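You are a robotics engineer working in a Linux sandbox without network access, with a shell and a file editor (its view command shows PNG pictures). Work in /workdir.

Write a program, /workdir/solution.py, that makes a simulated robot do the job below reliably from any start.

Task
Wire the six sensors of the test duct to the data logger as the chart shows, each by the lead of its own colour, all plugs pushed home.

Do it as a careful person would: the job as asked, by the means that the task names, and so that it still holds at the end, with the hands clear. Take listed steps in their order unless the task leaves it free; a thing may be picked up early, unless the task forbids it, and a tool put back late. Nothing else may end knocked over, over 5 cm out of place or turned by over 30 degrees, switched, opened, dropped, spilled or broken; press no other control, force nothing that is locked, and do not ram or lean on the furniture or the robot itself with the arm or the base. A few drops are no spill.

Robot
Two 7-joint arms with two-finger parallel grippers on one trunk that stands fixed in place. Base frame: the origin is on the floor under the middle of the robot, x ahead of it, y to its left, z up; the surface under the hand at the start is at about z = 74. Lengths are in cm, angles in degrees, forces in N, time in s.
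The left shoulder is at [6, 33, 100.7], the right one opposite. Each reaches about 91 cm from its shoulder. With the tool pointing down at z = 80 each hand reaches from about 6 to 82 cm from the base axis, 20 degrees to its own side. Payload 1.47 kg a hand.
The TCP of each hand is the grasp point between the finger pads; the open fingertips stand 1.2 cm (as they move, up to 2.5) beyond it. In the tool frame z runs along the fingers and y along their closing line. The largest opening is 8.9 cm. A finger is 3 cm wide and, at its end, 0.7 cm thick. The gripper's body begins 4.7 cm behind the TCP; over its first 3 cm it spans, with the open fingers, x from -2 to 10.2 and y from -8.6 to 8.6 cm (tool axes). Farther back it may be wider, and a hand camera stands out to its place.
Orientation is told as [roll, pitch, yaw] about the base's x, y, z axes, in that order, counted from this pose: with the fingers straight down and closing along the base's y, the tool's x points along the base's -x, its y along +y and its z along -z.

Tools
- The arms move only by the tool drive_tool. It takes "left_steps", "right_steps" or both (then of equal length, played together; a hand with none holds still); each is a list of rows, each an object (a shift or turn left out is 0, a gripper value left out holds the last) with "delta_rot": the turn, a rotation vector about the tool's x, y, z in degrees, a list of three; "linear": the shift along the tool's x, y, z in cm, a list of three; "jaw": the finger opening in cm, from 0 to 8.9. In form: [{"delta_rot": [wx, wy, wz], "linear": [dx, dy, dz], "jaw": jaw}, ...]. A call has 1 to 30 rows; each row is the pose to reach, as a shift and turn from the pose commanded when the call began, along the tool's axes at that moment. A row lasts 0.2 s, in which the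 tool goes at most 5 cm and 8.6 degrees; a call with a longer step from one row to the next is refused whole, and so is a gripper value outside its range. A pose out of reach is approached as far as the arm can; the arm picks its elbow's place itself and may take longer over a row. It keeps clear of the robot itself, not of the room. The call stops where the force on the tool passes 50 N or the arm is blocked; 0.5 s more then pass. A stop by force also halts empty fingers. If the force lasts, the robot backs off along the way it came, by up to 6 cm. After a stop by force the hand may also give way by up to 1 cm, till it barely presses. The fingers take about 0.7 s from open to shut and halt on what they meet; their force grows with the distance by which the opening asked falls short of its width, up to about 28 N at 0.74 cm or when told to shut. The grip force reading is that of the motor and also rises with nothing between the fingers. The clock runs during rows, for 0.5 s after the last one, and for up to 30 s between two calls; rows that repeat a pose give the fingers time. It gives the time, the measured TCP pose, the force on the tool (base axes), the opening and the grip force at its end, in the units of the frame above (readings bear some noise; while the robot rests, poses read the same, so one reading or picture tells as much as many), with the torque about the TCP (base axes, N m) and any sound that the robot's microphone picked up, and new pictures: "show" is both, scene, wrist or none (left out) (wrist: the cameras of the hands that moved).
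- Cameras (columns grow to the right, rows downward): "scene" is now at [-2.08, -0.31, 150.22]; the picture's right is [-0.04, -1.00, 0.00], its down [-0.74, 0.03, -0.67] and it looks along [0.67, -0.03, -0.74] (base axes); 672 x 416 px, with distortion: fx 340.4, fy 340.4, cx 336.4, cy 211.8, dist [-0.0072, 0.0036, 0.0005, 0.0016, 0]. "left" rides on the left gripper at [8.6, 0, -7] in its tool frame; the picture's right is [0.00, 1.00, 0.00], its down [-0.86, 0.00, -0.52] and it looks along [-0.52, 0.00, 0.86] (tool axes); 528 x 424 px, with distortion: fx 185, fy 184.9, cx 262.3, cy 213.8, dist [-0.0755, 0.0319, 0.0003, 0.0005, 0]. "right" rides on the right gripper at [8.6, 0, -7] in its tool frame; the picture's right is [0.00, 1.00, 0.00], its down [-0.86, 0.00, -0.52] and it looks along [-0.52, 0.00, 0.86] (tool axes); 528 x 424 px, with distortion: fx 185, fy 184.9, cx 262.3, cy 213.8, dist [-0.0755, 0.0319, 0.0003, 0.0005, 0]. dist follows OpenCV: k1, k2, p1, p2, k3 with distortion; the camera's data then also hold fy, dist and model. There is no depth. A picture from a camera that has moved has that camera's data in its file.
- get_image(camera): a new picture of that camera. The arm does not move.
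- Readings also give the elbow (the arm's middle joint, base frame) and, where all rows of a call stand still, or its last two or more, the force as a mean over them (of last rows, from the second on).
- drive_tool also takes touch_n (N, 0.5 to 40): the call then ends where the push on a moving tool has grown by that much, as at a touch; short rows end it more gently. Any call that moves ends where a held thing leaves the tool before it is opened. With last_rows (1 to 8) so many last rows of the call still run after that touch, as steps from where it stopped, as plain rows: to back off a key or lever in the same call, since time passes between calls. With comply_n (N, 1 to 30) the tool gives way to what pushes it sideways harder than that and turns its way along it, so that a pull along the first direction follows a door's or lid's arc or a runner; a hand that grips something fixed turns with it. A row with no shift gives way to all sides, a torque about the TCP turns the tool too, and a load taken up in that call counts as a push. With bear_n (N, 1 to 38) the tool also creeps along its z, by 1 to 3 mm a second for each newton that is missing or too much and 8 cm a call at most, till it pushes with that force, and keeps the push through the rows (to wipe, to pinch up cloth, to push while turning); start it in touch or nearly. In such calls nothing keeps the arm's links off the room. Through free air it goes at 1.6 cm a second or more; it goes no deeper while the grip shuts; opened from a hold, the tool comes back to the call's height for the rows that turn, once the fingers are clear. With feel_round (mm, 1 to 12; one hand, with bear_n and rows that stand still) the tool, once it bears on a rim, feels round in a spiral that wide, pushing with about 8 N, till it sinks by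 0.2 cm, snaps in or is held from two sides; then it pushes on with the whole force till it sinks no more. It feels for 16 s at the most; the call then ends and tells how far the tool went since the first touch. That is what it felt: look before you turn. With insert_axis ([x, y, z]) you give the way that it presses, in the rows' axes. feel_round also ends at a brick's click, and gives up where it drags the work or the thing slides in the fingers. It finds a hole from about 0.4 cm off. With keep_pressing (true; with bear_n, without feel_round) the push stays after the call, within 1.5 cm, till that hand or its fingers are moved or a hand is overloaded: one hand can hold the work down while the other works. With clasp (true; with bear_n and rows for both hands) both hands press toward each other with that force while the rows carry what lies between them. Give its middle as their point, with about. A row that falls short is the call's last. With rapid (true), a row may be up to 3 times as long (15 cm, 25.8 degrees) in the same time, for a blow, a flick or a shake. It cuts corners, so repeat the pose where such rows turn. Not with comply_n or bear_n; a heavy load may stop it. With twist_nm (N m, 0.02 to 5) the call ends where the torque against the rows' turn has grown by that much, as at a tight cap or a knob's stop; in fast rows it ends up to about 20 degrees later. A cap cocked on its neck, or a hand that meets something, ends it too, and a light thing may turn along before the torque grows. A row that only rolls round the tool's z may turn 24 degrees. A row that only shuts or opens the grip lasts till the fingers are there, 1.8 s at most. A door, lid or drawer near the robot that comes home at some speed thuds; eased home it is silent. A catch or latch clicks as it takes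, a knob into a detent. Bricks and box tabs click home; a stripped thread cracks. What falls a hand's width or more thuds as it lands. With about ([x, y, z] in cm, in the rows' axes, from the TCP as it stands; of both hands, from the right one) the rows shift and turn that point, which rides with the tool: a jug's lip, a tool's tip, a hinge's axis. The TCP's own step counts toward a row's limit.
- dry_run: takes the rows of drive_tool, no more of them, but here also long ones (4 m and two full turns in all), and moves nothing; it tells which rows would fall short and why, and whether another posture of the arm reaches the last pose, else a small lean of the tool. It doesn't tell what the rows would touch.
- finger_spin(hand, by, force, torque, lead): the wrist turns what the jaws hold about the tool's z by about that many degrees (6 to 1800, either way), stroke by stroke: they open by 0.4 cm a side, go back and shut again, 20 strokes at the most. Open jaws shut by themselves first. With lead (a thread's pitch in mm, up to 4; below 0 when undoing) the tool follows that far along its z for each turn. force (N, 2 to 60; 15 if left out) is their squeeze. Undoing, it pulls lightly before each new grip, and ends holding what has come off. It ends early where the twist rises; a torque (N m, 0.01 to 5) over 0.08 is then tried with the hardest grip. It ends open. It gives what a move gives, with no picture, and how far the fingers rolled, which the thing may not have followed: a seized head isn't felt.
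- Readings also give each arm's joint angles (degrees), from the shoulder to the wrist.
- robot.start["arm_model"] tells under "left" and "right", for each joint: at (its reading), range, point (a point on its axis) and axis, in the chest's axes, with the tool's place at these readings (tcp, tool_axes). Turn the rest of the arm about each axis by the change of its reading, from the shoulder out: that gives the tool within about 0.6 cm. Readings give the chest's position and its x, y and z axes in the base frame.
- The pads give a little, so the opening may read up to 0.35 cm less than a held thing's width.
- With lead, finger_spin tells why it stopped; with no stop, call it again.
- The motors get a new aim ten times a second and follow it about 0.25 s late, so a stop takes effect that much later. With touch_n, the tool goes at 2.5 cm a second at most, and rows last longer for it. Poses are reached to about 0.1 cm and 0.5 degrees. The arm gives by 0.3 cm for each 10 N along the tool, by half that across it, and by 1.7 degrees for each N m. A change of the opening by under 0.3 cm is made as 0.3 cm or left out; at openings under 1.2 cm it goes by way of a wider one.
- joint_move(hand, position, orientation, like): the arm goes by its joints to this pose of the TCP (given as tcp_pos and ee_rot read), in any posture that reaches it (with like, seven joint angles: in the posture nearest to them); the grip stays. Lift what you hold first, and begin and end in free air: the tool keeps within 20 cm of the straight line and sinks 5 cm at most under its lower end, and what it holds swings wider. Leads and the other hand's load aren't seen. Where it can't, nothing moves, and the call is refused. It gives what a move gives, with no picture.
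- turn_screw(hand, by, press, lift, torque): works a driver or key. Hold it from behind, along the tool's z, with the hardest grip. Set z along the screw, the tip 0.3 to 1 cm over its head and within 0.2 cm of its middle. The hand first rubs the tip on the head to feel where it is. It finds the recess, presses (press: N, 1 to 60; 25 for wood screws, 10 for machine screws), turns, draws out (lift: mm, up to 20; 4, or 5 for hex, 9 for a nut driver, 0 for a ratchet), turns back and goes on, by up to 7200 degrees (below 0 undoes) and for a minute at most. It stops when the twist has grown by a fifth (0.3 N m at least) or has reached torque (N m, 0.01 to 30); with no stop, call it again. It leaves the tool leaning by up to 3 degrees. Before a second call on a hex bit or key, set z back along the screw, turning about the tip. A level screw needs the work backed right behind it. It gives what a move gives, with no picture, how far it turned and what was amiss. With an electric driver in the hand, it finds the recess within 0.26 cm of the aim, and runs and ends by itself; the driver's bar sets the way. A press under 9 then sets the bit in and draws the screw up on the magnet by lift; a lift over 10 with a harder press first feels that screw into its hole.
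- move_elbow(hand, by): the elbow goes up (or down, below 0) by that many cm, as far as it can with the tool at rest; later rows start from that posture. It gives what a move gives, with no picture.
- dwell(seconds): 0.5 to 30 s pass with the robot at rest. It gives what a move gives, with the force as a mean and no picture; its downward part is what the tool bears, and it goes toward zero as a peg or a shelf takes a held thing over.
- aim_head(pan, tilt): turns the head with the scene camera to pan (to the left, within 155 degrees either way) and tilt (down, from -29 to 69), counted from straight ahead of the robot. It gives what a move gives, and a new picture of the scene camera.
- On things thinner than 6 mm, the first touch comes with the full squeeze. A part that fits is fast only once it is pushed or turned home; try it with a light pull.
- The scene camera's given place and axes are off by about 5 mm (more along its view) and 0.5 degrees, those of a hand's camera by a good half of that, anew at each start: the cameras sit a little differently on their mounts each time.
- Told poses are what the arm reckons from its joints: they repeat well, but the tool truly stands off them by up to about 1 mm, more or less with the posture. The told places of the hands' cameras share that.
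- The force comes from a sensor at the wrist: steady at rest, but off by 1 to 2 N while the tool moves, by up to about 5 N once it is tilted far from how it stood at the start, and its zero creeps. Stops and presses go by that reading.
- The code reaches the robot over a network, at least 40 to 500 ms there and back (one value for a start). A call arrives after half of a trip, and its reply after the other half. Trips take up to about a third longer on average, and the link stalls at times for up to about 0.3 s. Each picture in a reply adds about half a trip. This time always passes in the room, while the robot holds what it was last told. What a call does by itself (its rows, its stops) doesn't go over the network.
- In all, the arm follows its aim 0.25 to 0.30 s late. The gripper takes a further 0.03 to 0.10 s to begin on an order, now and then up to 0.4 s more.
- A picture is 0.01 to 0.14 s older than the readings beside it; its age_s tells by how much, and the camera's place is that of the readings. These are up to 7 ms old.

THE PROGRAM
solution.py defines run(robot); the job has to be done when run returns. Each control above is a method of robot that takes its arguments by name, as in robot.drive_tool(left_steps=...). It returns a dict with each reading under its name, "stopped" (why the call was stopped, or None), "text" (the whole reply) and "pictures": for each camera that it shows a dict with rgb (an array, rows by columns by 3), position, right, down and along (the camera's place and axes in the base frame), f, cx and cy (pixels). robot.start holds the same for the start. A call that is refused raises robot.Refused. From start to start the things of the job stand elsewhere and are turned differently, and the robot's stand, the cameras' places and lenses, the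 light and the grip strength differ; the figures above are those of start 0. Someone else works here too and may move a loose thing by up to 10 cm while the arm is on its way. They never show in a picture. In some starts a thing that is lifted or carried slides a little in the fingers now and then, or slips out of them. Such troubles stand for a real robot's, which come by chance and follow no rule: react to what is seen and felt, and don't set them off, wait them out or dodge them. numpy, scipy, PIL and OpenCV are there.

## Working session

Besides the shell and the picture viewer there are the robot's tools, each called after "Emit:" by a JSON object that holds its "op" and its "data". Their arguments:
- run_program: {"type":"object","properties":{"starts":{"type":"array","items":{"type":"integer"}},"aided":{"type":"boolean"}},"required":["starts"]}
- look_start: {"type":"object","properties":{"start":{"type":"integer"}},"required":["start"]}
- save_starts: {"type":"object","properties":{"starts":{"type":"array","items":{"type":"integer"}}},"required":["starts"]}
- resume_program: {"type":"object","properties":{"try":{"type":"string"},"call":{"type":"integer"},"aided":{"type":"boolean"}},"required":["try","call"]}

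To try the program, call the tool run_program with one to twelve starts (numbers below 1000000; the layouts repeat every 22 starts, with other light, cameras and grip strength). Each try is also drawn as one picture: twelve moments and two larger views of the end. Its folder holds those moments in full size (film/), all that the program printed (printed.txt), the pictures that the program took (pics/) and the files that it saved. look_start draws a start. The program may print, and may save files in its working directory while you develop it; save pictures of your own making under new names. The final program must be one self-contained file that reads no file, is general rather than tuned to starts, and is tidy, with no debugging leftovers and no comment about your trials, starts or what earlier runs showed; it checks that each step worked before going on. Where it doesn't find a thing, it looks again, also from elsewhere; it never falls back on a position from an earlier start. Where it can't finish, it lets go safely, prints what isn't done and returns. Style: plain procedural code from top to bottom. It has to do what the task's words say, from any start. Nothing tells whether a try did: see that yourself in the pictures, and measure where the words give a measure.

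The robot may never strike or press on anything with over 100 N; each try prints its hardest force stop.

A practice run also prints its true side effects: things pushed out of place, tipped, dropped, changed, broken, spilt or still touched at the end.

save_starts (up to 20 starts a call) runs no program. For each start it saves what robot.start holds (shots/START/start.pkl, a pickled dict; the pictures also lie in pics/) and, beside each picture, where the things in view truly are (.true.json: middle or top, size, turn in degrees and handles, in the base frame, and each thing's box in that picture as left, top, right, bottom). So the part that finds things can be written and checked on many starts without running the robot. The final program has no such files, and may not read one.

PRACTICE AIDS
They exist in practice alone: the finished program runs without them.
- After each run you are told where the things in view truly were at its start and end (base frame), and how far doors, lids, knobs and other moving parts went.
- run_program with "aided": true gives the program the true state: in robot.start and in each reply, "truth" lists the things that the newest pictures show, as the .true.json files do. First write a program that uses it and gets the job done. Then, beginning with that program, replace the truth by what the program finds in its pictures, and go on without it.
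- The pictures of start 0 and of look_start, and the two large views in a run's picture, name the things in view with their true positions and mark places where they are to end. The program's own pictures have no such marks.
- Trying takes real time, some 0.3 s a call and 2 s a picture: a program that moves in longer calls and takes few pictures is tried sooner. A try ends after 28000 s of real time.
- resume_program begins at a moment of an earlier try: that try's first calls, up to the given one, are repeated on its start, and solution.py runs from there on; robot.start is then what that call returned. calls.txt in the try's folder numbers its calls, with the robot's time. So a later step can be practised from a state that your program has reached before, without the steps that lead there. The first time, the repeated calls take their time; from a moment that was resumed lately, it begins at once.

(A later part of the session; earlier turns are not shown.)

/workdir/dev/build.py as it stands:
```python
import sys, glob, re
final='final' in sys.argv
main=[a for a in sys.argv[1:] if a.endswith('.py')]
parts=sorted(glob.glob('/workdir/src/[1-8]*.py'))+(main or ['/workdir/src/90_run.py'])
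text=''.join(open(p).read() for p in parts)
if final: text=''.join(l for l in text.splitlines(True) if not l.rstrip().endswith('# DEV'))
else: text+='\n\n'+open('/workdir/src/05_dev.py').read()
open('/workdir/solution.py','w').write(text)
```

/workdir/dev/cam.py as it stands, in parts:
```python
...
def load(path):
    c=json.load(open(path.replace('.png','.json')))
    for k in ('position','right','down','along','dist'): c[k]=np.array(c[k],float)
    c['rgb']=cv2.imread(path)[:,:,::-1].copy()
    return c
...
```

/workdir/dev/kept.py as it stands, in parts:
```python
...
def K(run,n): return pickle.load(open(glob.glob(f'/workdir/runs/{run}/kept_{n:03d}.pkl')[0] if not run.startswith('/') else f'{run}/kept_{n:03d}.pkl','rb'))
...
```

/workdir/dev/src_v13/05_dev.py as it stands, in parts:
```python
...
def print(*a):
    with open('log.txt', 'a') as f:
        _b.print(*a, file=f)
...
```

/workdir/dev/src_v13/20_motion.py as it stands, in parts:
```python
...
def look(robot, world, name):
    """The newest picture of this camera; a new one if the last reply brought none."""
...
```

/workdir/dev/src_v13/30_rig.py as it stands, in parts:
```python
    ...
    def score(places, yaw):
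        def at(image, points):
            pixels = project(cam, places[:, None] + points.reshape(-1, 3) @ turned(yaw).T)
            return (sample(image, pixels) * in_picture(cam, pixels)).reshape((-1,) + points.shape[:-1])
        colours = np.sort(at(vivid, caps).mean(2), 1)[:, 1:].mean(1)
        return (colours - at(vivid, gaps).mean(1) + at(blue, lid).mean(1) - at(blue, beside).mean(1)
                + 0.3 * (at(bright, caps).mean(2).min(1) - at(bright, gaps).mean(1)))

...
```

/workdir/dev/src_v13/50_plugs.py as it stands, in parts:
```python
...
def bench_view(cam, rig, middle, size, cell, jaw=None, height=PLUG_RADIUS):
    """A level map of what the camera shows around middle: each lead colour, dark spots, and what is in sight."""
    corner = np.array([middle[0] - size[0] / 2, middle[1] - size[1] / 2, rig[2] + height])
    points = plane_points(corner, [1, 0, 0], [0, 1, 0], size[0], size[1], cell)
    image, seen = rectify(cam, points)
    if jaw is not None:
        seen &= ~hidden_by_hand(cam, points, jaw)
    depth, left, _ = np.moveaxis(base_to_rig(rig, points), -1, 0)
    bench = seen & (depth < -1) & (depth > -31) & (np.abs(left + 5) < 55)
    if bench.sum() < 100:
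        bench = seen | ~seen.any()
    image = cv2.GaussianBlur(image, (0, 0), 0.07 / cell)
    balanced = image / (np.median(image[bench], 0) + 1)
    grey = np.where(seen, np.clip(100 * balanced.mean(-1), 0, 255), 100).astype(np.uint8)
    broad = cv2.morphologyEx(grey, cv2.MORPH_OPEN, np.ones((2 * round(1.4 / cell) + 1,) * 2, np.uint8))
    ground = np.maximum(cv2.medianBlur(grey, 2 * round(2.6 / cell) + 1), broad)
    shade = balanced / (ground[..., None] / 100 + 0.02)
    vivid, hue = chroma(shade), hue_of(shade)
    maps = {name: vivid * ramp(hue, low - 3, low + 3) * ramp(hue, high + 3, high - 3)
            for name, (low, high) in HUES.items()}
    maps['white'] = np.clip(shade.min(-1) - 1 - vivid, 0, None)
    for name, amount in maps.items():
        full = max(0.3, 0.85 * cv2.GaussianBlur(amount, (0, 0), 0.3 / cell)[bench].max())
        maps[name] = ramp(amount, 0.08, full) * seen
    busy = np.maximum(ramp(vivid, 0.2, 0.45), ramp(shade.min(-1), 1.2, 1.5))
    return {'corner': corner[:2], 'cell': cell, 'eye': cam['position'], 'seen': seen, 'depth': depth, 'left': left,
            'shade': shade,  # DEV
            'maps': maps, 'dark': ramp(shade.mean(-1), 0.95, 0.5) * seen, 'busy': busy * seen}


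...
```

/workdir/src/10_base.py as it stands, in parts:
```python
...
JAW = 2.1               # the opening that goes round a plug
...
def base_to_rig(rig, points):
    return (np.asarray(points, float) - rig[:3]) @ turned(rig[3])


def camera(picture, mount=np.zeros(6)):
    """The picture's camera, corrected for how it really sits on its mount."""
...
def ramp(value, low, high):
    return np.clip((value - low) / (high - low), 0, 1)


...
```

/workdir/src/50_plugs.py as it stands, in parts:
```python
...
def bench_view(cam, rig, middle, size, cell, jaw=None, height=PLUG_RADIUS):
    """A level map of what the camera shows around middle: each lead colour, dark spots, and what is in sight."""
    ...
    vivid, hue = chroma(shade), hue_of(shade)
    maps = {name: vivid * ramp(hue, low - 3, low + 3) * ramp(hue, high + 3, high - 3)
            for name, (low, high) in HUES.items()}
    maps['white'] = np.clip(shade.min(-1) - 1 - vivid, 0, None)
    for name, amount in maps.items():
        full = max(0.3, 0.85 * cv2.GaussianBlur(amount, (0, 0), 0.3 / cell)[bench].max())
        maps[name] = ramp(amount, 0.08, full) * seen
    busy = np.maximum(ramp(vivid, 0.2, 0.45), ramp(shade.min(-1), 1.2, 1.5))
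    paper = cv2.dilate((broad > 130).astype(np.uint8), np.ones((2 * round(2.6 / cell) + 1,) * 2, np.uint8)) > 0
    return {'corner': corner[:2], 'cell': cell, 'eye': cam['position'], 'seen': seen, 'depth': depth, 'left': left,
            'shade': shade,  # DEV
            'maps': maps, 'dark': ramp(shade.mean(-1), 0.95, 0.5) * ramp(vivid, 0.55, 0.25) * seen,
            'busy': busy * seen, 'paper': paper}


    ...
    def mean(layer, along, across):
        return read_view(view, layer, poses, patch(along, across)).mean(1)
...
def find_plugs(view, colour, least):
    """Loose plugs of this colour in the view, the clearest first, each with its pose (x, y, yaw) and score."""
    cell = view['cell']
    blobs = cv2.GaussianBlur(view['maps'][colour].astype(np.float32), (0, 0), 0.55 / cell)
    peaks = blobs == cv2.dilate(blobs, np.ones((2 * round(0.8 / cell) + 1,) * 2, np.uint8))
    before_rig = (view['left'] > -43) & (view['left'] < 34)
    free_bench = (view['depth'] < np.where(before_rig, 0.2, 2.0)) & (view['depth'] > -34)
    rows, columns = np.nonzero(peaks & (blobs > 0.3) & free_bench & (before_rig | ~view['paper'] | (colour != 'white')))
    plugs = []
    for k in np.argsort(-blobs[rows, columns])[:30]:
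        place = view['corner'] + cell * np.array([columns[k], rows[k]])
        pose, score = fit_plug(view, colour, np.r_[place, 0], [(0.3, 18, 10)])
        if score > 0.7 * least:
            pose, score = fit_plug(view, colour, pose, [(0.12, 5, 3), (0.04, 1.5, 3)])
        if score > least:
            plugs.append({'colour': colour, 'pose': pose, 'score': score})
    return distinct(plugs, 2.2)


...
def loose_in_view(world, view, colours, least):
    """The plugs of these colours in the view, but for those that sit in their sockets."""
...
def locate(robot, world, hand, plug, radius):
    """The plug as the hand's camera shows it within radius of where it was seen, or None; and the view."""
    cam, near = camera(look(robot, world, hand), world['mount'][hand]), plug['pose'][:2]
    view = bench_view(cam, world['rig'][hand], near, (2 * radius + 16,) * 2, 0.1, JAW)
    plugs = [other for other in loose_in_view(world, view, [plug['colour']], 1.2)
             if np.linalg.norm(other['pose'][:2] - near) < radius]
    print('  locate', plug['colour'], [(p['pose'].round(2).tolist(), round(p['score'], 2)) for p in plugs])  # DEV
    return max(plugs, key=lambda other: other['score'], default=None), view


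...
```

```bash
cd /workdir && cat src/60_grasp.py src/70_insert.py
```

```text
# ---------------------------------------------------------------- taking a plug from the bench

def hand_outline(jaw):
    """Points on the fingers, the gripper's body and the hand camera, in the tool's frame."""
    points = []
    for z in np.arange(2.5, -12.1, -0.68):
        wide = np.interp(-z, [-2.5, 0, 4.3], [jaw / 2 + 0.7, jaw / 2 + 1.5, 6.4])
        thick = np.interp(-z, [1, 4.3], [1.5, 2.2])
        points += [[x, y, z] for x in np.array([-1, 0, 1]) * np.interp(-z, [1, 4.3], [1.5, 0.7]) for y in (-wide, wide)]
        points += [[x, y, z] for x in (-thick, thick) for y in np.linspace(-1, 1, 7) * min(wide, 4)]
    points += [[x, y, z] for x in (5, 7.5, 10.2) for y in (-2.4, -1, 0, 1, 2.4) for z in (-4.7, -7, -10)]
    return np.array(points + [[-5.7, y, z] for y in (-2.5, 0, 2.5) for z in (-8.6, -11)])


def clearance(world, hand, poses, jaw=JAW):
    """The least gap between the hand in these poses and the logger, the sensors and what is plugged in."""
    boxes = [[[0, -3.2, -1], [14, 32.5, LOGGER_TOP]], [[0, -41.2, -1], [14, -3.2, SENSOR_TOP]]]
    for end in world['ends']:
        if end['done']:
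            middle = np.array([-2.1, SOCKET_LEFT[end['socket']], SOCKET_HEIGHT])
            boxes.append([middle - [2.1, 0.75, 0.75], middle + [2.1, 0.75, 0.75]])
    boxes, outline = np.array(boxes), hand_outline(jaw)
    points = base_to_rig(world['rig'][hand], np.concatenate([pose[:3] + outline @ tool_axes(pose).T for pose in poses]))
    gaps = np.maximum(boxes[:, 0] - points[:, None], points[:, None] - boxes[:, 1])
    return np.linalg.norm(np.maximum(gaps, 0), axis=-1).min()


def hand_yaw(hand, yaw):
    """The same heading, counted the way round that this hand's wrist can turn."""
    return wrap(yaw - 140 * SIDE[hand]) + 140 * SIDE[hand]


def bench_pose(rig, place, angles, jaw):
    """The pose with the fingertips on the bench and their middle line through a plug's axis at place."""
    axes = tool_axes(np.r_[0, 0, 0, angles])
    tips = np.array([[x, side * (jaw / 2 + 0.7), 2.5] for x in (-1.5, 1.5) for side in (1, -1)])
    height = -(tips @ axes[2]).min()
    return np.r_[place[:2] - axes[:2, 2] * (PLUG_RADIUS - height) / axes[2, 2], rig[2] + height, angles]


def grasp_pose(world, hand, spot, pitch=-5):
    """The most upright pose round a plug or cord at spot (x, y, yaw) that keeps the hand off the rig, or None."""
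    place = spot[:2] - 0.15 * heading(spot[2])[:2]
    for lean, slant in [(lean, pitch) for lean in (0, 5, -5, 10, -10, 14, -14)] + [(0, -11), (8, -11), (-8, -11)]:
        pose = bench_pose(world['rig'][hand], place, [hand_yaw(hand, spot[2]), lean, slant], JAW)
        if clearance(world, hand, [backed(pose, back) for back in (0, 1.5, 3, 5.5)]) > 0.45:
            return pose
    return None


def hover_pose(world, hand, spot):
    return np.r_[spot[:2], world['rig'][hand][2] + TRAVEL_HEIGHT, hand_yaw(hand, spot[2]), 0, -5]


def on_open_bench(world, hand, spot):
    """Whether a plug at this spot would lie on the bench, with room to spare for the hand."""
    rig = world['rig'][hand]
    depth, left, _ = base_to_rig(rig, np.r_[spot[:2], rig[2]])
    nearer = spot + 0.8 * heading(rig[3])
    return -29 < depth < -5 and -55 < left < 45 and grasp_pose(world, hand, nearer) is not None


def feel_down(robot, world, hand, pose, height, touch=3):
    """Lower the open fingers to this height over a pose, or till they touch. Tells the height reached."""
    if not move(robot, world, {hand: [backed(pose, 1.9)]}, exact=True):
        drive(robot, world, {hand: [backed(pose, height)]}, step=0.28, touch_n=touch)
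    return measured(world, hand)[0][2] - pose[2]


def holding(world, hand):
    return 1.1 < world['reply'][hand + '_gripper_width'] < 1.7


def put_down(robot, world, hand, pose):
    """Lay the held plug on the bench at a grasp's pose and let go."""
    height = world['rig'][hand][2] + CARRY_HEIGHT
    if holding(world, hand):
        move(robot, world, {hand: [at_height(world['pose'][hand], height), backed(pose, height - pose[2]),
                                   backed(pose, 2.0)]}, step=3)
    if holding(world, hand) and pose_error(world, hand, pose)[0] < 3:
        drive(robot, world, {hand: [pose]}, step=0.3, touch_n=3)
    set_jaw(robot, world, hand, JAW)


def rake(robot, world, hand, plug, view):
    """With shut, slanting fingers, draw the cord of a plug that lies too near the rig out on to the open bench."""
    rig = world['rig'][hand]
    inward, choices = heading(rig[3]), []
    for k, spot in enumerate(trace_cord(view, plug)):
        across = heading(spot[2] + 90) * np.sign(heading(spot[2] + 90) @ inward + 1e-6)
        depth, left, _ = base_to_rig(rig, np.r_[spot[:2], rig[2]] + (2.4 - across @ inward) * across)
        start = bench_pose(rig, rig_to_base(rig, [min(depth, -1.15), left, 0]),
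                           [rig[3] + 90 * SIDE[hand], -39 * SIDE[hand], 0], 0)
        if depth < 1.0 and clearance(world, hand, [backed(start, up) for up in (0, 2, 4, 7)], 0) > 0.1:
            choices.append((max(depth, -0.4) + 0.02 * k, spot, across, start))
    if not choices:
        return False
    cost, spot, across, start = min(choices, key=lambda choice: choice[0])
    way = -(across + inward) / np.linalg.norm(across + inward)
    needed = next((k for k in np.arange(1, 9, 0.5) if on_open_bench(world, hand, plug['pose'] + k * way)), 9)
    length = needed + 0.2 * np.linalg.norm(spot[:2] - plug['pose'][:2]) + 0.3
    print('  rake', spot.round(1), round(cost, 1), needed, (length * way).round(1))  # DEV
    if not move(robot, world, {hand: [backed(start, 16), backed(start, 3)]}, jaw=0):
        low = backed(start, feel_down(robot, world, hand, start, -0.4) + 0.05)
        drive(robot, world, {hand: [low, shifted(low, length * way)]}, step=0.5, rest=1, touch_n=DRAG_LIMIT)
        move(robot, world, {hand: [shifted(world['pose'][hand], UP - 1.2 * way)]})
    return True


def towing_shift(world, hand, plug, view, pose):
    """The shift, backward or sideways, that takes a plug to the clearest spot by a clear way; or None."""
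    others, spot = clutter(view, plug['colour']), plug['pose']
    shifts = np.array([reach * heading(spot[2] + turn) for reach in (3, 4.5, 6, 8, 10) for turn in range(90, 271, 15)])
    costs = read_view(view, others, spot + shifts, patch((-2.4, 2.6), (0.1, 2.7))).mean(1)
    for part in (0.35, 0.7):
        costs += 0.2 * read_view(view, others, spot + part * shifts, patch((-5, 2), (0.1, 0.7))).mean(1)
    for shift in shifts[np.argsort(costs + 0.003 * np.linalg.norm(shifts, axis=1))]:
        if on_open_bench(world, hand, spot + shift) and clearance(
                world, hand, [backed(shifted(pose, part * shift), 1) for part in (0.3, 0.6, 1)]) > 0.3:
            return shift
    return None


def tow(robot, world, hand, plug, view):
    """Pinch the plug's cord where it lies clear and draw the plug to a clearer spot. Tells whether it did."""
    others, choices = clutter(view, plug['colour']), []
    for k, spot in enumerate(trace_cord(view, plug)):
        pose = grasp_pose(world, hand, spot, 0)
        if pose is not None and abs(pose[4]) <= 10:
            beside = read_view(view, others, spot, patch((-1.9, 1.9), (0.1, 1.9))).mean()
            choices.append((beside + 0.006 * k + 0.002 * abs(pose[4]), pose))
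    if not choices:
        return False
    cost, pose = min(choices, key=lambda choice: choice[0])
    shift = towing_shift(world, hand, plug, view, pose)
    print('  tow', round(float(cost), 2), pose.round(1), shift)  # DEV
    rise(robot, world, hand)
    if shift is None or move(robot, world, {hand: [backed(pose, 13), backed(pose, 4)]}, jaw=JAW):
        return False
    height = feel_down(robot, world, hand, pose, -0.3, 6)
    width = set_jaw(robot, world, hand, 0) if height < 0.7 else 0
    print('  pinched', round(height, 2), width)  # DEV
    if width > 0.15:
        goal = shifted(pose, shift)
        drive(robot, world, {hand: [backed(pose, 1.2), backed(goal, 1.2), backed(goal, 0.6)]},
              step=0.5, rest=1, touch_n=DRAG_LIMIT)
    set_jaw(robot, world, hand, JAW)
    return width > 0.15


def nudge(robot, world, hand, plug, view):
    """Straddle a crowded plug, above the cords, and shove it aside to where the bench is clearer."""
    def busy(along, across):
        spots = patch(along, across, 0.15)
        values = read_view(view, view['busy'], plug['pose'], spots)[0]
        return np.array([values[spots[:, 1] > 0].mean(), values[spots[:, 1] < 0].mean()])

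    pose = grasp_pose(world, hand, plug['pose'])
    shoves = np.array([2.3 * heading(plug['pose'][2] + turn) for turn in (90, -90)])
    costs = busy((-2, 2), (0.95, 1.9)) + busy((-2.5, 2.5), (1.9, 3.9))
    costs += [3 * (not on_open_bench(world, hand, plug['pose'] + shove)) for shove in shoves]
    shove = shoves[costs.argmin()]
    if pose is None or costs.min() >= 3:
        return False
    for along in sorted((0, -1.6, 1.6, -2.8, 2.8),
                        key=lambda along: busy((along - 1.6, along + 1.6), (1.0, 1.8)).sum() + 0.12 * abs(along))[:2]:
        start = shifted(pose, along * heading(plug['pose'][2]))
        if clearance(world, hand, [backed(start, 0.7), backed(shifted(start, shove), 0.7)]) < 0.3:
            continue
        rise(robot, world, hand)
        move(robot, world, {hand: [backed(start, 13), backed(start, 4)]}, jaw=JAW)
        height = feel_down(robot, world, hand, start, 0.7, 6)
        print('  nudge', costs.round(2), along, round(height, 2))  # DEV
        if height < 1.0:
            low = backed(start, height + 0.05)
            drive(robot, world, {hand: [low, shifted(low, shove)]}, step=0.4, rest=1, touch_n=DRAG_LIMIT)
            return True
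    return False


def look_from_above(robot, world, hand, plug):
    """Find the plug again near where it was seen, from over it or else from nearer the robot. Gives it and the view."""
    rise(robot, world, hand)
    for aside in (0, 7):
        pose = shifted(hover_pose(world, hand, plug['pose']), -aside * heading(world['rig'][hand][3]))
        move(robot, world, {hand: [pose]}, jaw=JAW, rest=1, show='wrist')
        found, view = locate(robot, world, hand, plug, 12)
        if found:
            return found, view
    world['phantoms'].append(plug)
    return None, view


def close_on_plug(robot, world, hand, plug, view, pitch, bold):
    """Feel down round the plug and grip it. With another lead in the way only if bold, and then above its cord.

    Gives the grip, with the pin's tip in the tool's frame, or None.
    """
    pose = grasp_pose(world, hand, plug['pose'], pitch)
    crowded = read_view(view, view['busy'], plug['pose'], patch((-1.8, 1.5), (1.0, 1.7), 0.14)).mean() > 0.03
    print('  grasp', None if pose is None else pose.round(2), 'beside', round(float(read_view(view, view['busy'], plug['pose'], patch((-1.8, 1.5), (1.0, 1.7), 0.14)).mean()), 3))  # DEV
    if pose is None or (crowded and not bold):
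        return None
    touched = feel_down(robot, world, hand, pose, -0.3, 6 if bold else 3)
    print('  touched', round(touched, 2), 'crowded', crowded)  # DEV
    if touched > (0.6 if bold else 0.25):
        return None
    crowded |= touched > 0.25
    drive(robot, world, {hand: [backed(pose, max(0.42 if crowded else 0.08, touched + 0.1))]})
    width = set_jaw(robot, world, hand, 0)
    print('  width', width, force(world, hand))  # DEV
    if not 1.25 < width < (1.52 if crowded else 1.62):
        set_jaw(robot, world, hand, JAW)
        return None
    place, axes = measured(world, hand)
    tip = np.r_[plug['pose'][:2], world['rig'][hand][2] + PLUG_RADIUS] + PIN_TIP * heading(plug['pose'][2])
    return {'tip': (axes.T @ (tip - place)) * [1, 0, 1], 'pitch': pose[5], 'from': pose, 'crowded': crowded}


def pick_up(robot, world, hand, plug, style):
    """Look at the plug from above and from close by, get it clear of the rig and of other leads, and grip it."""
    clearings = 0
    for _ in range(6):
        plug, wide_view = look_from_above(robot, world, hand, plug)
        if plug is None:
            return None
        pose = grasp_pose(world, hand, plug['pose'], style['pitch'])
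        if pose is None:
            if not (tow(robot, world, hand, plug, wide_view) or rake(robot, world, hand, plug, wide_view)):
                return None
            continue
        if move(robot, world, {hand: [backed(pose, 13), backed(pose, 5.5)]}, rest=1, show='wrist'):
            return None
        found, view = locate(robot, world, hand, plug, 1.5)
        if found is None or abs(wrap(found['pose'][2] - plug['pose'][2])) > 15:
            continue
        grip = close_on_plug(robot, world, hand, found, view, style['pitch'], clearings >= 2)
        if grip:
            return {**style, **grip}
        for clear in (tow, nudge) if clearings % 2 == 0 else (nudge, tow):
            if clear(robot, world, hand, plug, wide_view):
                break
        clearings += 1
    return None


# ---------------------------------------------------------------- plugging in

def socket_pose(rig, socket, grip, depth, offset=(0.0, 0.0)):
    """The pose that has the held pin's tip this deep in a socket, offset to the left and upward."""
    pose = np.r_[0, 0, 0, rig[3], grip['lean'], grip['pitch']]
    tip = rig_to_base(rig, [depth, SOCKET_LEFT[socket] + offset[0], SOCKET_HEIGHT + 0.08 + offset[1]])
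    return shifted(pose, tip - tool_axes(pose) @ grip['tip'])


def tip_place(world, hand, grip):
    place, axes = measured(world, hand)
    return base_to_rig(world['rig'][hand], place + axes @ grip['tip'])


def socket_style(robot, world, hand, socket):
    """How this hand has to slant to push into a socket with reach to spare, or None if it can't."""
    if (hand, socket) not in world['styles']:
        rig = world['rig'][hand]
        away = np.sign(socket_points(rig)[socket][1] - 33 * SIDE[hand])
        world['styles'][hand, socket] = None
        for lean, pitch in ((0, -5), (12, -5), (22, -5), (26, -10)):
            style = {'lean': lean * away, 'pitch': pitch, 'tip': np.array([-2.85, 0, 2.0])}
            if in_reach(robot, world, hand, [shifted(socket_pose(rig, socket, style, -4), 6 * UP),
                                             socket_pose(rig, socket, style, -1), socket_pose(rig, socket, style, 4.5)]):
                world['styles'][hand, socket] = style
                break
    return world['styles'][hand, socket]


def snapped(world):
    return 'snap' in world['reply']['text']


def find_hole(robot, world, hand, socket, grip):
    """Touch the panel with the pin and press lightly here and there till it sinks in."""
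    rig = world['rig'][hand]
    offset = np.array([world['aside'][hand], 0.0])
    touched = drive(robot, world, {hand: [socket_pose(rig, socket, grip, 1.6, offset)]}, step=0.2, touch_n=3)
    face = tip_place(world, hand, grip)[0]
    print('  face', round(face, 2), force(world, hand), bool(touched))  # DEV
    if snapped(world):
        return True
    if not touched or not holding(world, hand) or face < -1.0:
        return False
    path = []
    for spot in offset + 0.36 * np.array([(0, 0), (0, 1), (0, -1), (1, 0), (-1, 0), (0, 2), (0, -2), (1, 1), (-1, 1),
                                          (1, -1), (-1, -1), (0, 3), (0, -3)]):
        path += [socket_pose(rig, socket, grip, face - 0.4, spot)] * bool(path) * 2
        drive(robot, world, {hand: path + [socket_pose(rig, socket, grip, face + 0.75, spot)]}, step=0.25, rest=1)
        sunk = tip_place(world, hand, grip)[0] - face
        print('  probe', spot.round(2), round(sunk, 2), force(world, hand))  # DEV
        if not holding(world, hand):
            return False
        if snapped(world) or sunk > 0.1:
            return True
        face = min(face, face + sunk)
        path = [socket_pose(rig, socket, grip, face - 0.4, spot)] * 2
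    return False


def push_home(robot, world, hand):
    """Push on along the socket, harder and harder, till the plug snaps in."""
    inward = heading(world['rig'][hand][3])
    for advance in [0.5] + [0.25] * 8:
        if snapped(world) or -force(world, hand) @ inward > 42 or not holding(world, hand):
            break
        if drive(robot, world, {hand: [shifted(world['pose'][hand], advance * inward)]}, step=0.2, rest=1):
            break
        print('  push', base_to_rig(world['rig'][hand], measured(world, hand)[0]).round(2), force(world, hand), snapped(world))  # DEV
    return snapped(world)


def let_go(robot, world, hand):
    """Take the push off, open the fingers and draw them clear."""
    place = measured(world, hand)[0]
    drive(robot, world, {hand: [np.r_[place, world['pose'][hand][3:]]]}, step=0.5)
    set_jaw(robot, world, hand, JAW)
    rise(robot, world, hand)


def withdraw(robot, world, hand, grip):
    """Draw a plug that didn't go home back from the panel and lay it down where it can be taken anew."""
    depth = tip_place(world, hand, grip)[0]
    if depth > -2:
        move(robot, world, {hand: [shifted(world['pose'][hand], -(depth + 4) * heading(world['rig'][hand][3]))]}, step=0.5)
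    put_down(robot, world, hand, grip['from'])


def plug_in(robot, world, hand, socket, grip):
    """Carry the held plug to its socket and push it home; if that fails, lay it down again."""
    rig, start = world['rig'][hand], world['pose'][hand]
    height = rig[2] + CARRY_HEIGHT
    from_edge = max(0, -21 - base_to_rig(rig, start[:3])[0]) * heading(rig[3])
    lift = [backed(start, 2), shifted(backed(start, 4), from_edge), shifted(backed(start, height - start[2]), from_edge)]
    before = socket_pose(rig, socket, grip, -1.3, (world['aside'][hand], 0))
    above = at_height(socket_pose(rig, socket, grip, -3.0), height)
    stopped = move(robot, world, {hand: lift + [above, shifted(before, UP - 0.5 * heading(rig[3])), before]},
                   step=3, exact=True, rest=1, show='wrist', **({'touch_n': 6} if grip['crowded'] else {}))
    look(robot, world, hand)  # DEV
    if (not stopped and holding(world, hand) and find_hole(robot, world, hand, socket, grip)
            and push_home(robot, world, hand)):
        found = tip_place(world, hand, grip) - [0, SOCKET_LEFT[socket], SOCKET_HEIGHT]
        print('  seated', hand, socket, found.round(2))  # DEV
        world['aside'][hand] += 0.6 * (found[1] - world['aside'][hand])
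        let_go(robot, world, hand)
        return True
    withdraw(robot, world, hand, grip)
    return False
```

```bash
cd /workdir && cat src/80_check.py src/90_run.py src/05_dev.py; cat dev/t_scores.py dev/t_scores2.py dev/log2.py
```

```text
# ---------------------------------------------------------------- checking the sockets

def own_hand(socket):
    return 'left' if socket < CHANNELS else 'right'


def seated_gap(cam, rig, end):
    """How far the plug in this socket is from home, or None if the picture shows no such plug there."""
    home = rig_to_base(rig, [SEATED_DEPTH - PIN_TIP, SOCKET_LEFT[end['socket']], 0])
    view = bench_view(cam, rig, home, (20, 20), 0.1, JAW, SOCKET_HEIGHT)
    gaps, asides, turns = (grid.ravel() for grid in np.meshgrid(np.arange(-0.4, 1.9, 0.05),
                                                                np.linspace(-0.3, 0.3, 5), np.linspace(-10, 10, 5)))
    places = home - gaps[:, None] * heading(rig[3]) + asides[:, None] * heading(rig[3] + 90)
    scores = plug_scores(view, end['colour'], np.c_[places[:, :2], rig[3] + turns])
    print('  check', end['colour'], end['socket'], round(gaps[scores.argmax()], 2), round(scores.max(), 2))  # DEV
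    return gaps[scores.argmax()] if scores.max() > 0.65 else None


def inspect(robot, world, end):
    """Look down on a socket, if need be from two places, and tell how far its plug is from home, or None."""
    hand = own_hand(end['socket'])
    rig = world['rig'][hand]
    for aside in (1, 6):
        pose = rig_pose(rig, -4, SOCKET_LEFT[end['socket']] + aside * SIDE[hand], TRAVEL_HEIGHT, 0, -12)
        move(robot, world, {hand: [pose]}, jaw=JAW, rest=1, show='wrist')
        gap = seated_gap(camera(look(robot, world, hand), world['mount'][hand]), rig, end)
        end['gap'] = gap  # DEV
        if gap is not None:
            break
    return gap


def reseat(robot, world, end, gap):
    """Grip a plug that sits in its socket, and push it home or else take it out. Tells whether it is home."""
    hand = own_hand(end['socket'])
    rig, style = world['rig'][hand], socket_style(robot, world, hand, end['socket'])
    if style is None:
        return False
    spare = rig_to_base(rig, [-14, SOCKET_LEFT[end['socket']], 0])
    grip = {**style, 'from': bench_pose(rig, spare, [rig[3], 0, style['pitch']], JAW)}
    pose = socket_pose(rig, end['socket'], grip, SEATED_DEPTH - gap, (world['aside'][hand], 0))
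    home = False
    if not move(robot, world, {hand: [backed(pose, 11), backed(pose, 4)]}, jaw=JAW) \
            and feel_down(robot, world, hand, pose, 0) < 0.4:
        set_jaw(robot, world, hand, 0)
        home = holding(world, hand) and (push_home(robot, world, hand) or (end['done'] and gap < 2 * PROUD))
        print('  reseat', round(gap, 2), home, tip_place(world, hand, grip).round(2))  # DEV
        if not home:
            withdraw(robot, world, hand, grip)
    let_go(robot, world, hand)
    return home


def check_socket(robot, world, end):
    """Note whether this socket's plug is home; one that is there but in doubt is pushed again."""
    gap = inspect(robot, world, end)
    end['done'] = gap is not None and ((end['done'] and gap < PROUD) or reseat(robot, world, end, gap))


def check_sockets(robot, world):
    for hand in HANDS:
        for end in sorted(world['ends'], key=lambda end: end['socket']):
            if own_hand(end['socket']) == hand:
                check_socket(robot, world, end)
        park(robot, world, [hand])


# ---------------------------------------------------------------- the job

def belief(world, plug):
    """A sighting's score, less for each time that a closer look found no such plug at that place."""
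    return plug['score'] - 0.5 * sum(other['colour'] == plug['colour']
                                     and np.linalg.norm(other['pose'][:2] - plug['pose'][:2]) < 4
                                     for other in world['phantoms'])


def pair_up(world, plugs):
    """Give each open connection one of the plugs seen: of two loose ends, the left one goes to the logger."""
    rig, pairs = world['rig']['left'], []
    for colour in COLOURS:
        ends = [end for end in world['ends'] if end['colour'] == colour and not end['done']]
        seen = sorted((plug for plug in plugs if plug['colour'] == colour and belief(world, plug) > 0.5),
                      key=lambda plug: -belief(world, plug))[:len(ends)]
        for plug in seen:
            plug['depth'], plug['left'], _ = base_to_rig(rig, np.r_[plug['pose'][:2], rig[2]])
        if len(seen) < len(ends) and seen and seen[0]['left'] < -5:
            ends = ends[1:]
        pairs += zip(ends, sorted(seen, key=lambda plug: -plug['left']))
    return [(end, plug) for end, plug in pairs if end['tries'] < 9]


def next_pair(world, pairs):
    """Work outward from the rig, and don't fill a socket over a plug that still lies under it.

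    A lead near the bench's edge begins with the end that leaves less slack, lest a loop drag the other end off.
    """
    def slack(end, plug):
        return (plug['left'] - SOCKET_LEFT[end['socket']]) * SIDE[own_hand(end['socket'])]

    def cost(pair):
        end, plug = pair
        covered = [other['depth'] > -11 and abs(other['left'] - SOCKET_LEFT[end['socket']]) < 5
                   for _, other in pairs if other is not plug]
        second = plug['depth'] < -14 and any(other[0]['colour'] == end['colour'] and slack(*other) < slack(*pair)
                                             for other in pairs)
        return -plug['depth'] + 12 * sum(covered) + 15 * second + 10 * end['tries'] + 30 * (belief(world, plug) < 0.9)
    return min(pairs, key=cost)


def open_colours(world):
    return sorted({end['colour'] for end in world['ends'] if not end['done']})


def loose_plugs(robot, world):
    """The loose plugs of the leads not yet connected, as the head sees them."""
    rig = world['rig']['left']
    cam = camera(look(robot, world, 'scene'))
    cam['position'] = cam['position'] - world['head_error']
    view = bench_view(cam, rig, rig_to_base(rig, [-13, -5, 0]), (48, 140), 0.2)
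    return loose_in_view(world, view, open_colours(world), 0.65)


def search_bench(robot, world):
    """The loose plugs of the leads not yet connected, as the hands' cameras see them on a sweep over the bench."""
    plugs = []
    for hand, stations in (('left', (40, 20, 0)), ('right', (-52, -34, -16))):
        rig = world['rig'][hand]
        for left in stations:
            move(robot, world, {hand: [rig_pose(rig, -11, left, TRAVEL_HEIGHT + 4, 0, 5)]}, jaw=JAW, rest=1, show='wrist')
            cam = camera(look(robot, world, hand), world['mount'][hand])
            view = bench_view(cam, rig, rig_to_base(rig, [-16, left, 0]), (40, 32), 0.1, JAW)
            plugs += loose_in_view(world, view, open_colours(world), 0.95)
        park(robot, world, [hand])
    return distinct(plugs, 4.0)


def connect(robot, world, end, plug):
    """Take this plug to its socket and note whether it has snapped in."""
    for hand in sorted(HANDS, key=lambda hand: hand != own_hand(end['socket'])):
        style = socket_style(robot, world, hand, end['socket'])
        above = hover_pose(world, hand, plug['pose'])
        if style and in_reach(robot, world, hand, [above, backed(above, -14)]):
            break
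    else:
        world['phantoms'].append(plug)
        return
    grip = pick_up(robot, world, hand, plug, style)
    end['done'] = bool(grip) and plug_in(robot, world, hand, end['socket'], grip)
    park(robot, world, [hand])
    if grip and not end['done']:
        check_socket(robot, world, end)
        park(robot, world, [own_hand(end['socket'])])


def connect_loose_plugs(robot, world):
    """Plug in one loose end after another, looking anew each time, since the leads drag each other along."""
    while open_colours(world):
        pairs = pair_up(world, loose_plugs(robot, world)) or pair_up(world, search_bench(robot, world))
        if not pairs:
            return
        end, plug = next_pair(world, pairs)
        print('NEXT', round(world['reply']['time']), end['colour'], end['socket'], plug['pose'].round(1), round(plug['score'], 2), len(pairs))  # DEV
        end['tries'] += 1
        connect(robot, world, end, plug)


def wire(robot, world):
    if not survey_rig(robot, world):
        print('Nothing is wired: the logger and the sensors were not found.')
        return
    world['ends'] = read_wiring(robot, world)
    park(robot, world, ['right'])
    if not world['ends']:
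        print('Nothing is wired: the chart could not be read.')
        return
    for _ in range(3):
        connect_loose_plugs(robot, world)
        check_sockets(robot, world)
        if not open_colours(world):
            print('All six leads are plugged home at both ends.')
            return


def run(robot):
    world = {'reply': robot.start, 'pose': {hand: np.zeros(6) for hand in HANDS}, 'rig': {}, 'mount': {},
             'aside': {hand: 0.0 for hand in HANDS}, 'styles': {}, 'phantoms': [], 'ends': []}
    for hand in HANDS:
        adopt_measured(world, hand)
    try:
        wire(robot, world)
    except robot.Refused as refusal:
        print(f'The job is broken off, since the robot refused a move: {refusal}')
        for hand in HANDS:
            adopt_measured(world, hand)
            let_go(robot, world, hand)
    for end in world['ends']:
        if not end['done']:
            place = f"logger channel {end['socket'] + 1}" if end['socket'] < CHANNELS else 'its sensor'
            print(f"Not done: the {end['colour']} lead is not plugged home at {place}.")
    summary(world)  # DEV
np.set_printoptions(suppress=True)
import pickle as _pickle, os as _os
_KEPT = []
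import builtins as _b
def print(*a):
    with open('log.txt', 'a') as f:
        _b.print(*a, file=f)
def summary(world):
    _b.print('DONE', sum(e['done'] for e in world['ends']), 'tries', sum(e['tries'] for e in world['ends']), 'gaps', [e.get('gap') if e.get('gap') is None else round(float(e['gap']), 2) for e in world['ends']])
def keep(world, name, picture):
    n = len(_KEPT); _KEPT.append(name)
    with open('kept_%03d.pkl' % n, 'wb') as f:
        _pickle.dump({'name': name, 'picture': picture, 'reply': {k: v for k, v in world['reply'].items() if k != 'pictures'},
                      'world': {k: v for k, v in world.items() if k not in ('reply',)}}, f)
    print('  [pic %d %s]' % (n, name))
def trace(world, poses, last):
    r = world['reply']
    for h, p in poses.items():
        q = p[last - 1]
        d, a = pose_error(world, h, q)
        print('    %.1f %s' % (r['time'], h[0]), ' '.join('%.2f' % v for v in q[:3]), ' '.join('%.0f' % v for v in q[3:]), 'err', ' '.join('%.2f' % v for v in measured(world, h)[0] - q[:3]), '%.1f' % a,
              'F', r[h + '_ft_force'].tolist() if hasattr(r[h + '_ft_force'], 'tolist') else r[h + '_ft_force'], 'w', r[h + '_gripper_width'], 'j', [round(v) for v in r[h + '_joint angles']], (r['stopped'] or '')[:90],
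              *[l for l in r['text'].split('\n') if not l.startswith(('left_', 'right_', 'time', 'chest', 'head', 'stopped', 'left joints', 'right joints'))])
import sys,re,io,contextlib; sys.path.insert(0,'/workdir/dev')
from lib import *
from multiprocessing import Pool
def job(a):
    run,n,near=a
    k=K(run,n); w=k['world']; h=k['name']
    cam=camera(k['picture'],w['mount'][h]); view=bench_view(cam,w['rig'][h],near,(40,40),0.1,JAW)
    cols=sorted({e['colour'] for e in w['ends'] if not e['done']})
    out=[]
    for p in loose_in_view(w,view,cols,0.7):
        if np.linalg.norm(p['pose'][:2]-near)<12:
            pts=plane_points(np.r_[p['pose'][:2],74.74]+turned(p['pose'][2])@[-6,-3,0],heading(p['pose'][2]),heading(p['pose'][2]+90),10,6,0.07)
            out.append((p['score'],run,n,p['colour'],p['pose'],rectify(cam,pts)[0].astype(np.uint8)))
    return out
jobs=[]
for run in sorted(glob.glob('/workdir/runs/01[2-9]_*')):
    run=run.split('/')[-1]; t=open('/workdir/runs/%s/log.txt'%run).read()
    for m in re.finditer(r'(?m)^    \S+ [lr] (\S+) (\S+) (\S+) .*\n  \[pic (\d+) \w+\]\n  locate',t):
        if float(m.group(3))>88: jobs.append((run,int(m.group(4)),np.array([float(m.group(1)),float(m.group(2))])))
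print(len(jobs))
with Pool() as p: R=sum(p.map(job,jobs),[])
pickle.dump(R,open('/tmp/scores.pkl','wb'))
print(np.histogram([r[0] for r in R],np.arange(0.7,2.1,0.1)))
import sys; sys.path.insert(0,'/workdir/dev')
from lib import *
R=pickle.load(open('/tmp/scores.pkl','rb')); lo,hi=map(float,sys.argv[1:3]); ims=[]; seen=[]
for r in sorted(R,key=lambda r:-r[0]):
    if lo<r[0]<hi and not any(s[1]==r[1] and s[3]==r[3] and np.linalg.norm(s[4][:2]-r[4][:2])<1 for s in seen):
        seen.append(r); im=r[5].copy(); cv2.putText(im,'%.2f %s'%(r[0],r[3]),(2,12),0,0.4,(255,0,255),1); ims.append(im)
print(len(ims)); show(ims[:80],8)
# very short log: one token per action
import sys,re
for run in sys.argv[1:]:
    t=open('/workdir/runs/%s/log.txt'%run).read(); out=[]
    for b in re.split(r'(?m)^(?=NEXT)',t)[1:]:
        L=b.split('\n'); h=L[0].split(); toks=[]; pic=None
        for l in L[1:]:
            w=l.split()
            if not w: continue
            if l.startswith('    '):
                if 'stopped' in l and 'force on the tool changed' not in l: toks.append('STOP('+l[l.index('stopped'):].split(':',1)[-1][:28].strip()+')')
                continue
            if w[0]=='[pic' and pic is None: pic=w[1]
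            elif w[0]=='locate' and l.rstrip().endswith('[]'): toks.append('L0')
            elif w[0]=='grasp': toks.append('G'+('None' if w[1]=='None' else '')+(w[-1][1:4] if float(w[-1])>0.02 else ''))
            elif w[0]=='touched': toks.append('t'+w[1]) if float(w[1])>0.2 else 0
            elif w[0]=='width': toks.append('w'+w[1]) if not 1.35<float(w[1])<1.5 else 0
            elif w[0]=='tow': toks.append('tow'+w[1][1:]+('(None)' if l.endswith('None') else ''))
            elif w[0]=='pinched': toks.append('p%s/%s'%(w[1],w[2]))
            elif w[0] in('rake','nudge'): toks.append(w[0])
            elif w[0]=='probe': toks.append('pr')
            elif w[0]=='seated': toks.append('OK')
            elif w[0] in ('haul','reseat','search'): toks.append(' '.join(w))
        if toks!=['G','pr','OK']: out.append('  %s %s%s #%s: %s'%(h[1],h[2],h[3],pic,' '.join(toks)))
    print(run); print('\n'.join(out))
```

```bash
cd /workdir && python3 - <<'E'
import re
p='src/50_plugs.py'; s=open(p).read()
s=s.replace("ramp(shade.mean(-1), 0.95, 0.5) * ramp(vivid, 0.55, 0.25) * seen","ramp(shade.mean(-1), 0.95, 0.5) * seen")
open(p,'w').write(s)
E
python3 dev/build.py; cat dev/lib.py; time python3 dev/t_scores.py; python3 - <<'E'
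import sys; sys.path.insert(0,'/workdir/dev')
from lib import *
R=pickle.load(open('/tmp/scores.pkl','rb'))
seen=[]
for r in sorted(R,key=lambda r:-r[0]):
    if 0.88<r[0]<1.3 and not any(s[1]==r[1] and s[3]==r[3] and np.linalg.norm(s[4][:2]-r[4][:2])<1 for s in seen):
        seen.append(r); k=K(r[1],r[2]); rig=k['world']['rig'][k['name']]
        print(round(r[0],2),r[1],r[2],r[3],base_to_rig(rig,np.r_[r[4][:2],74])[:2].round(1))
E
python3 dev/t_scores2.py 0.88 1.3
```

```text
import sys,glob,pickle
sys.path.insert(0,'/workdir/dev')
from kept import *
src=''.join(open(p).read() for p in sorted(glob.glob('/workdir/src/[1-8]*.py')))
def keep(*a): pass
def trace(*a): pass
exec(compile(src,'src','exec'))
def show(ims,cols=2,scale=1.0,out='/tmp/v.png'):
    mont([np.clip(i,0,255).astype(np.uint8)[:,:,::-1].copy() if i.ndim==3 else cv2.cvtColor(np.clip(i,0,255).astype(np.uint8),cv2.COLOR_GRAY2BGR) for i in ims],out,cols,scale)
570
(array([239,  60,  36,  17,   8,   6,  19,  17,  63, 143, 320, 368, 110]), array([0.7, 0.8, 0.9, 1. , 1.1, 1.2, 1.3, 1.4, 1.5, 1.6, 1.7, 1.8, 1.9,
       2. ]))
1.3 012_start3 28 green [-22.6  23. ]
1.3 015_start40 21 red [-21.5 -36.7]
1.29 012_start14 17 white [ 0.5 40. ]
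1.28 013_start4 36 red [-14.6 -39.2]
1.28 015_start38 61 orange [ -6.6 -28.1]
1.24 015_start40 54 green [-30.9  41.6]
1.19 015_start28 32 orange [-17.7 -43.5]
1.17 012_start20 16 orange [ -7.7 -40.8]
1.17 015_start40 31 blue [-22.2  34.2]
1.14 013_start12 50 orange [ -3.8 -42.5]
1.14 015_start40 45 orange [-14.2  27.7]
1.13 015_start32 15 white [-1.5 40.5]
1.12 015_start23 77 red [-16.9 -30. ]
1.12 013_start4 20 green [-19.9 -49.1]
1.1 013_start16 90 red [-1.7 -8.9]
1.1 015_start28 19 white [-1.3 40. ]
1.08 013_start1 20 blue [-15.8 -44.7]
1.08 013_start11 40 orange [ -3.2 -42.2]
1.07 013_start1 11 white [-1.3 40. ]
1.03 015_start43 15 white [-1.3 39.8]
1.02 015_start33 11 white [-1.5 39.9]
1.01 015_start40 11 green [ -0.  -55.8]
1.0 012_start20 20 white [-1.5 40.3]
1.0 013_start11 11 white [-1.6 40. ]
0.99 013_start16 33 red [-3.4 20.8]
0.99 013_start17 49 green [-29.2  34.8]
0.99 015_start27 36 red [-3.2 21.8]
0.99 015_start23 12 white [-1.5 40.1]
0.99 015_start22 12 white [-1.5 40.3]
0.99 015_start22 26 green [-22.6 -43. ]
0.98 015_start22 11 yellow [-11.3  31.5]
0.98 015_start38 37 red [-3.1 21.7]
0.97 015_start43 11 green [ -0.2 -55.9]
0.97 015_start41 45 green [-28.  -23.4]
0.96 013_start16 84 red [-3.4 -8.9]
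0.96 013_start16 92 red [-11.4  -1.4]
0.96 013_start4 16 white [-1.3 40.2]
0.94 015_start28 20 white [ 0.5 40. ]
0.93 015_start22 11 white [-0.3 39.5]
0.93 015_start40 41 red [-2.8 21.7]
0.93 015_start38 79 green [-23.5 -21.5]
0.93 013_start12 45 yellow [-2.7 30.4]
0.93 015_start40 21 yellow [-14.5 -16.8]
0.92 015_start27 48 green [-25.7 -34.6]
0.92 015_start34 55 green [-21.3 -44.4]
0.92 012_start2 23 blue [ -6.4 -42.1]
0.92 013_start13 25 red [-3.4 21.9]
0.91 013_start9 52 green [-29.7 -44.8]
0.91 013_start17 33 red [-2.6 21.7]
0.9 015_start22 34 red [-22.   24.4]
0.9 013_start6 27 yellow [-2.9 29.8]
0.9 012_start20 21 white [-0.1 39.6]
0.89 015_start38 49 white [-16.6  29. ]
0.88 015_start38 83 green [-27.2 -29.8]
54
real	1m5.887s
user	2m7.353s
sys	0m1.443s
```

View /tmp/v.png

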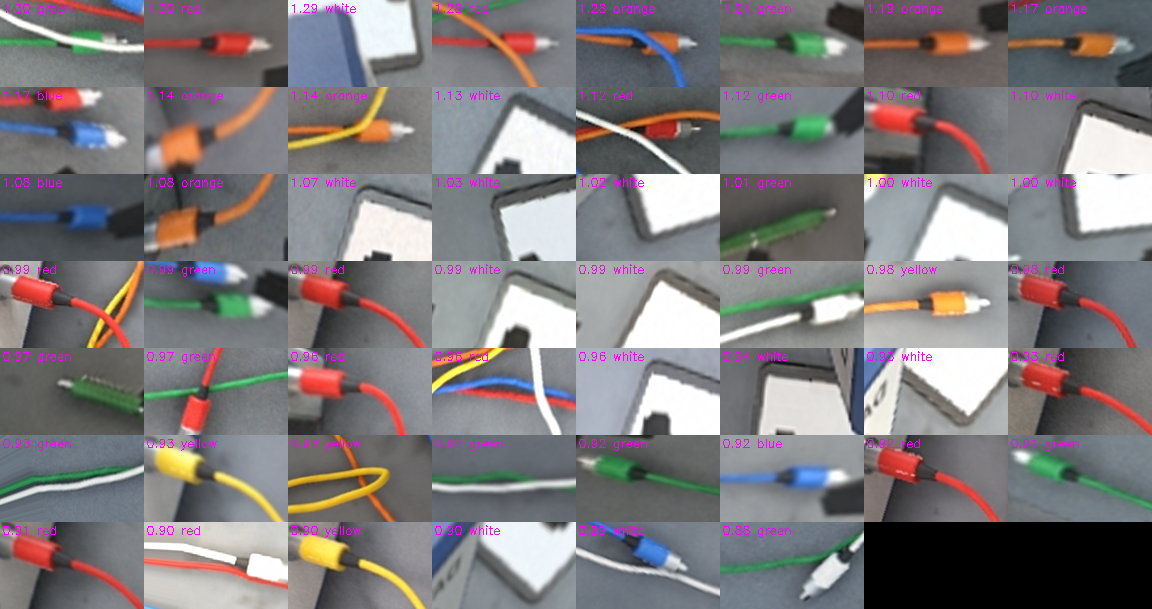

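```bash
cd /workdir && python3 - <<'E'
p='src/50_plugs.py'; s=open(p).read()
s=s.replace("""    paper = cv2.dilate((broad > 130).astype(np.uint8), np.ones((2 * round(2.6 / cell) + 1,) * 2, np.uint8)) > 0
""","")
s=s.replace(""" * seen,
            'busy': busy * seen, 'paper': paper}""",""" * seen, 'busy': busy * seen}""")
s=s.replace("""    rows, columns = np.nonzero(peaks & (blobs > 0.3) & free_bench & (before_rig | ~view['paper'] | (colour != 'white')))
""","""    doubt = 0.4 * (~before_rig & (view['depth'] > -3))
    rows, columns = np.nonzero(peaks & (blobs > 0.3) & free_bench)
""")
s=s.replace("""        if score > least:
            plugs.append""","""        score -= doubt[rows[k], columns[k]]
        if score > least:
            plugs.append""")
s=s.replace('''the clearest first, each with its pose (x, y, yaw) and score."""''','''the clearest first, each with its pose (x, y, yaw) and score.

    Beside the rig, where other things are kept, a sighting counts for less.
    """''')
s=s.replace('''    cam, near = camera(look(robot, world, hand), world['mount'][hand]), plug['pose'][:2]
    view = bench_view(cam, world['rig'][hand], near, (2 * radius + 16,) * 2, 0.1, JAW)
    plugs = [other for other in loose_in_view(world, view, [plug['colour']], 1.2)
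             if np.linalg.norm(other['pose'][:2] - near) < radius]
''','''    def distance(other):
        return np.linalg.norm(other['pose'][:2] - plug['pose'][:2])

    cam = camera(look(robot, world, hand), world['mount'][hand])
    view = bench_view(cam, world['rig'][hand], plug['pose'], (2 * radius + 16,) * 2, 0.1, JAW)
    plugs = [other for other in loose_in_view(world, view, [plug['colour']], 0.9)
             if distance(other) < min(radius, (other['score'] - 0.9) / 0.04)]
''')
s=s.replace("key=lambda other: other['score'], default=None), view","key=lambda other: other['score'] - 0.04 * distance(other), default=None), view")
open(p,'w').write(s)
E
python3 dev/log2.py 015_start41 015_start38; grep -n "^NEXT" runs/015_start41/log.txt; ls runs/015_start41 | head -30; ls runs | tail -30
```

```text
015_start41
  120 yellow0 #23: G.23 tow.09 p0.05/0.32 G.10 nudge G pr OK
  268 red8 #43: G.11 tow.01 p0.05/0.32 G.09 nudge G.06 pr OK
  425 green5 #63: L0 L0
  437 green5 #66: L0 L0
015_start38
  40 red2 #11: rake G pr OK
  98 yellow9 #16: GNone.29 nudge GNone.29 nudge G.27 t0.27 w1.12 nudge G.30 t0.35 STOP(the force on the tool passe) w1.15 nudge G.29 t0.34 w1.15 nudge G.28 t0.36 w1.12 nudge
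  279 orange6 #33: G.22 tow.08 p0.06/0.38 G.25 tow.07 p0.05/0.38 G.08 pr OK
  453 blue3 #49: G.1 tow.01 p0.08/0.35 G pr OK
  552 orange13 #59: tow.16 p0.01/0.32 tow.16 p0.02/0.32 tow.15 p-0.0/0.32 tow.15 p0.01/0.32 G.21 tow.15 p-0.01/0.32 G.20 nudge
  670 orange13 #68: tow.03 p0.02/0.32 G.12 tow.01 p0.02/0.32 tow.05 p0.01/0.32 G.05 nudge tow.04 p-0.0/0.32 G pr OK
  804 white12 #79: G.04 tow.21 p0.02/0.38 G.17 nudge G.13 t0.28 pr OK
  965 green10 #95: G pr OK reseat 0.4 True [ 1.46 -26.87 4.87]
32:NEXT 33 blue 3 [60.2 35.7 85. ] 1.16 12
62:NEXT 61 blue 11 [ 59.3 -34.7 -85. ] 1.24 11
94:NEXT 91 yellow 9 [ 57.5 -29.1 -86.5] 1.12 10
125:NEXT 120 yellow 0 [55.9 41.5 86.5] 1.28 8
186:NEXT 180 orange 6 [55.  51.6 83.5] 1.19 7
218:NEXT 209 orange 13 [ 49.1 -24.5 -93. ] 1.19 6
249:NEXT 240 green 10 [ 47.3 -42.5 -73.5] 1.4 5
279:NEXT 268 red 8 [ 43.1 -21.7 -44. ] 1.34 5
344:NEXT 340 white 12 [ 39.5 -37.  -62. ] 1.42 4
376:NEXT 370 white 7 [41.9 31.7 80. ] 1.33 3
405:NEXT 397 red 2 [36.4 44.9 86.5] 1.42 2
435:NEXT 425 green 5 [ 63.8 -16.6 127.5] 0.82 1
444:NEXT 437 green 5 [  43.8   -7.2 -132.5] 0.79 1
calls.txt
film
film.png
kept_000.pkl
kept_001.pkl
kept_002.pkl
kept_003.pkl
kept_004.pkl
kept_005.pkl
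kept_006.pkl
kept_007.pkl
kept_008.pkl
kept_009.pkl
kept_010.pkl
kept_011.pkl
kept_012.pkl
kept_013.pkl
kept_014.pkl
kept_015.pkl
kept_016.pkl
kept_017.pkl
kept_018.pkl
kept_019.pkl
kept_020.pkl
kept_021.pkl
kept_022.pkl
kept_023.pkl
kept_024.pkl
kept_025.pkl
kept_026.pkl
012_start14
012_start2
012_start20
012_start3
013_start1
013_start11
013_start12
013_start13
013_start15
013_start16
013_start17
013_start4
013_start6
013_start7
013_start8
013_start9
014_start18
014_start19
015_start22
015_start23
015_start27
015_start28
015_start30
015_start32
015_start33
015_start34
015_start38
015_start40
015_start41
015_start43
```

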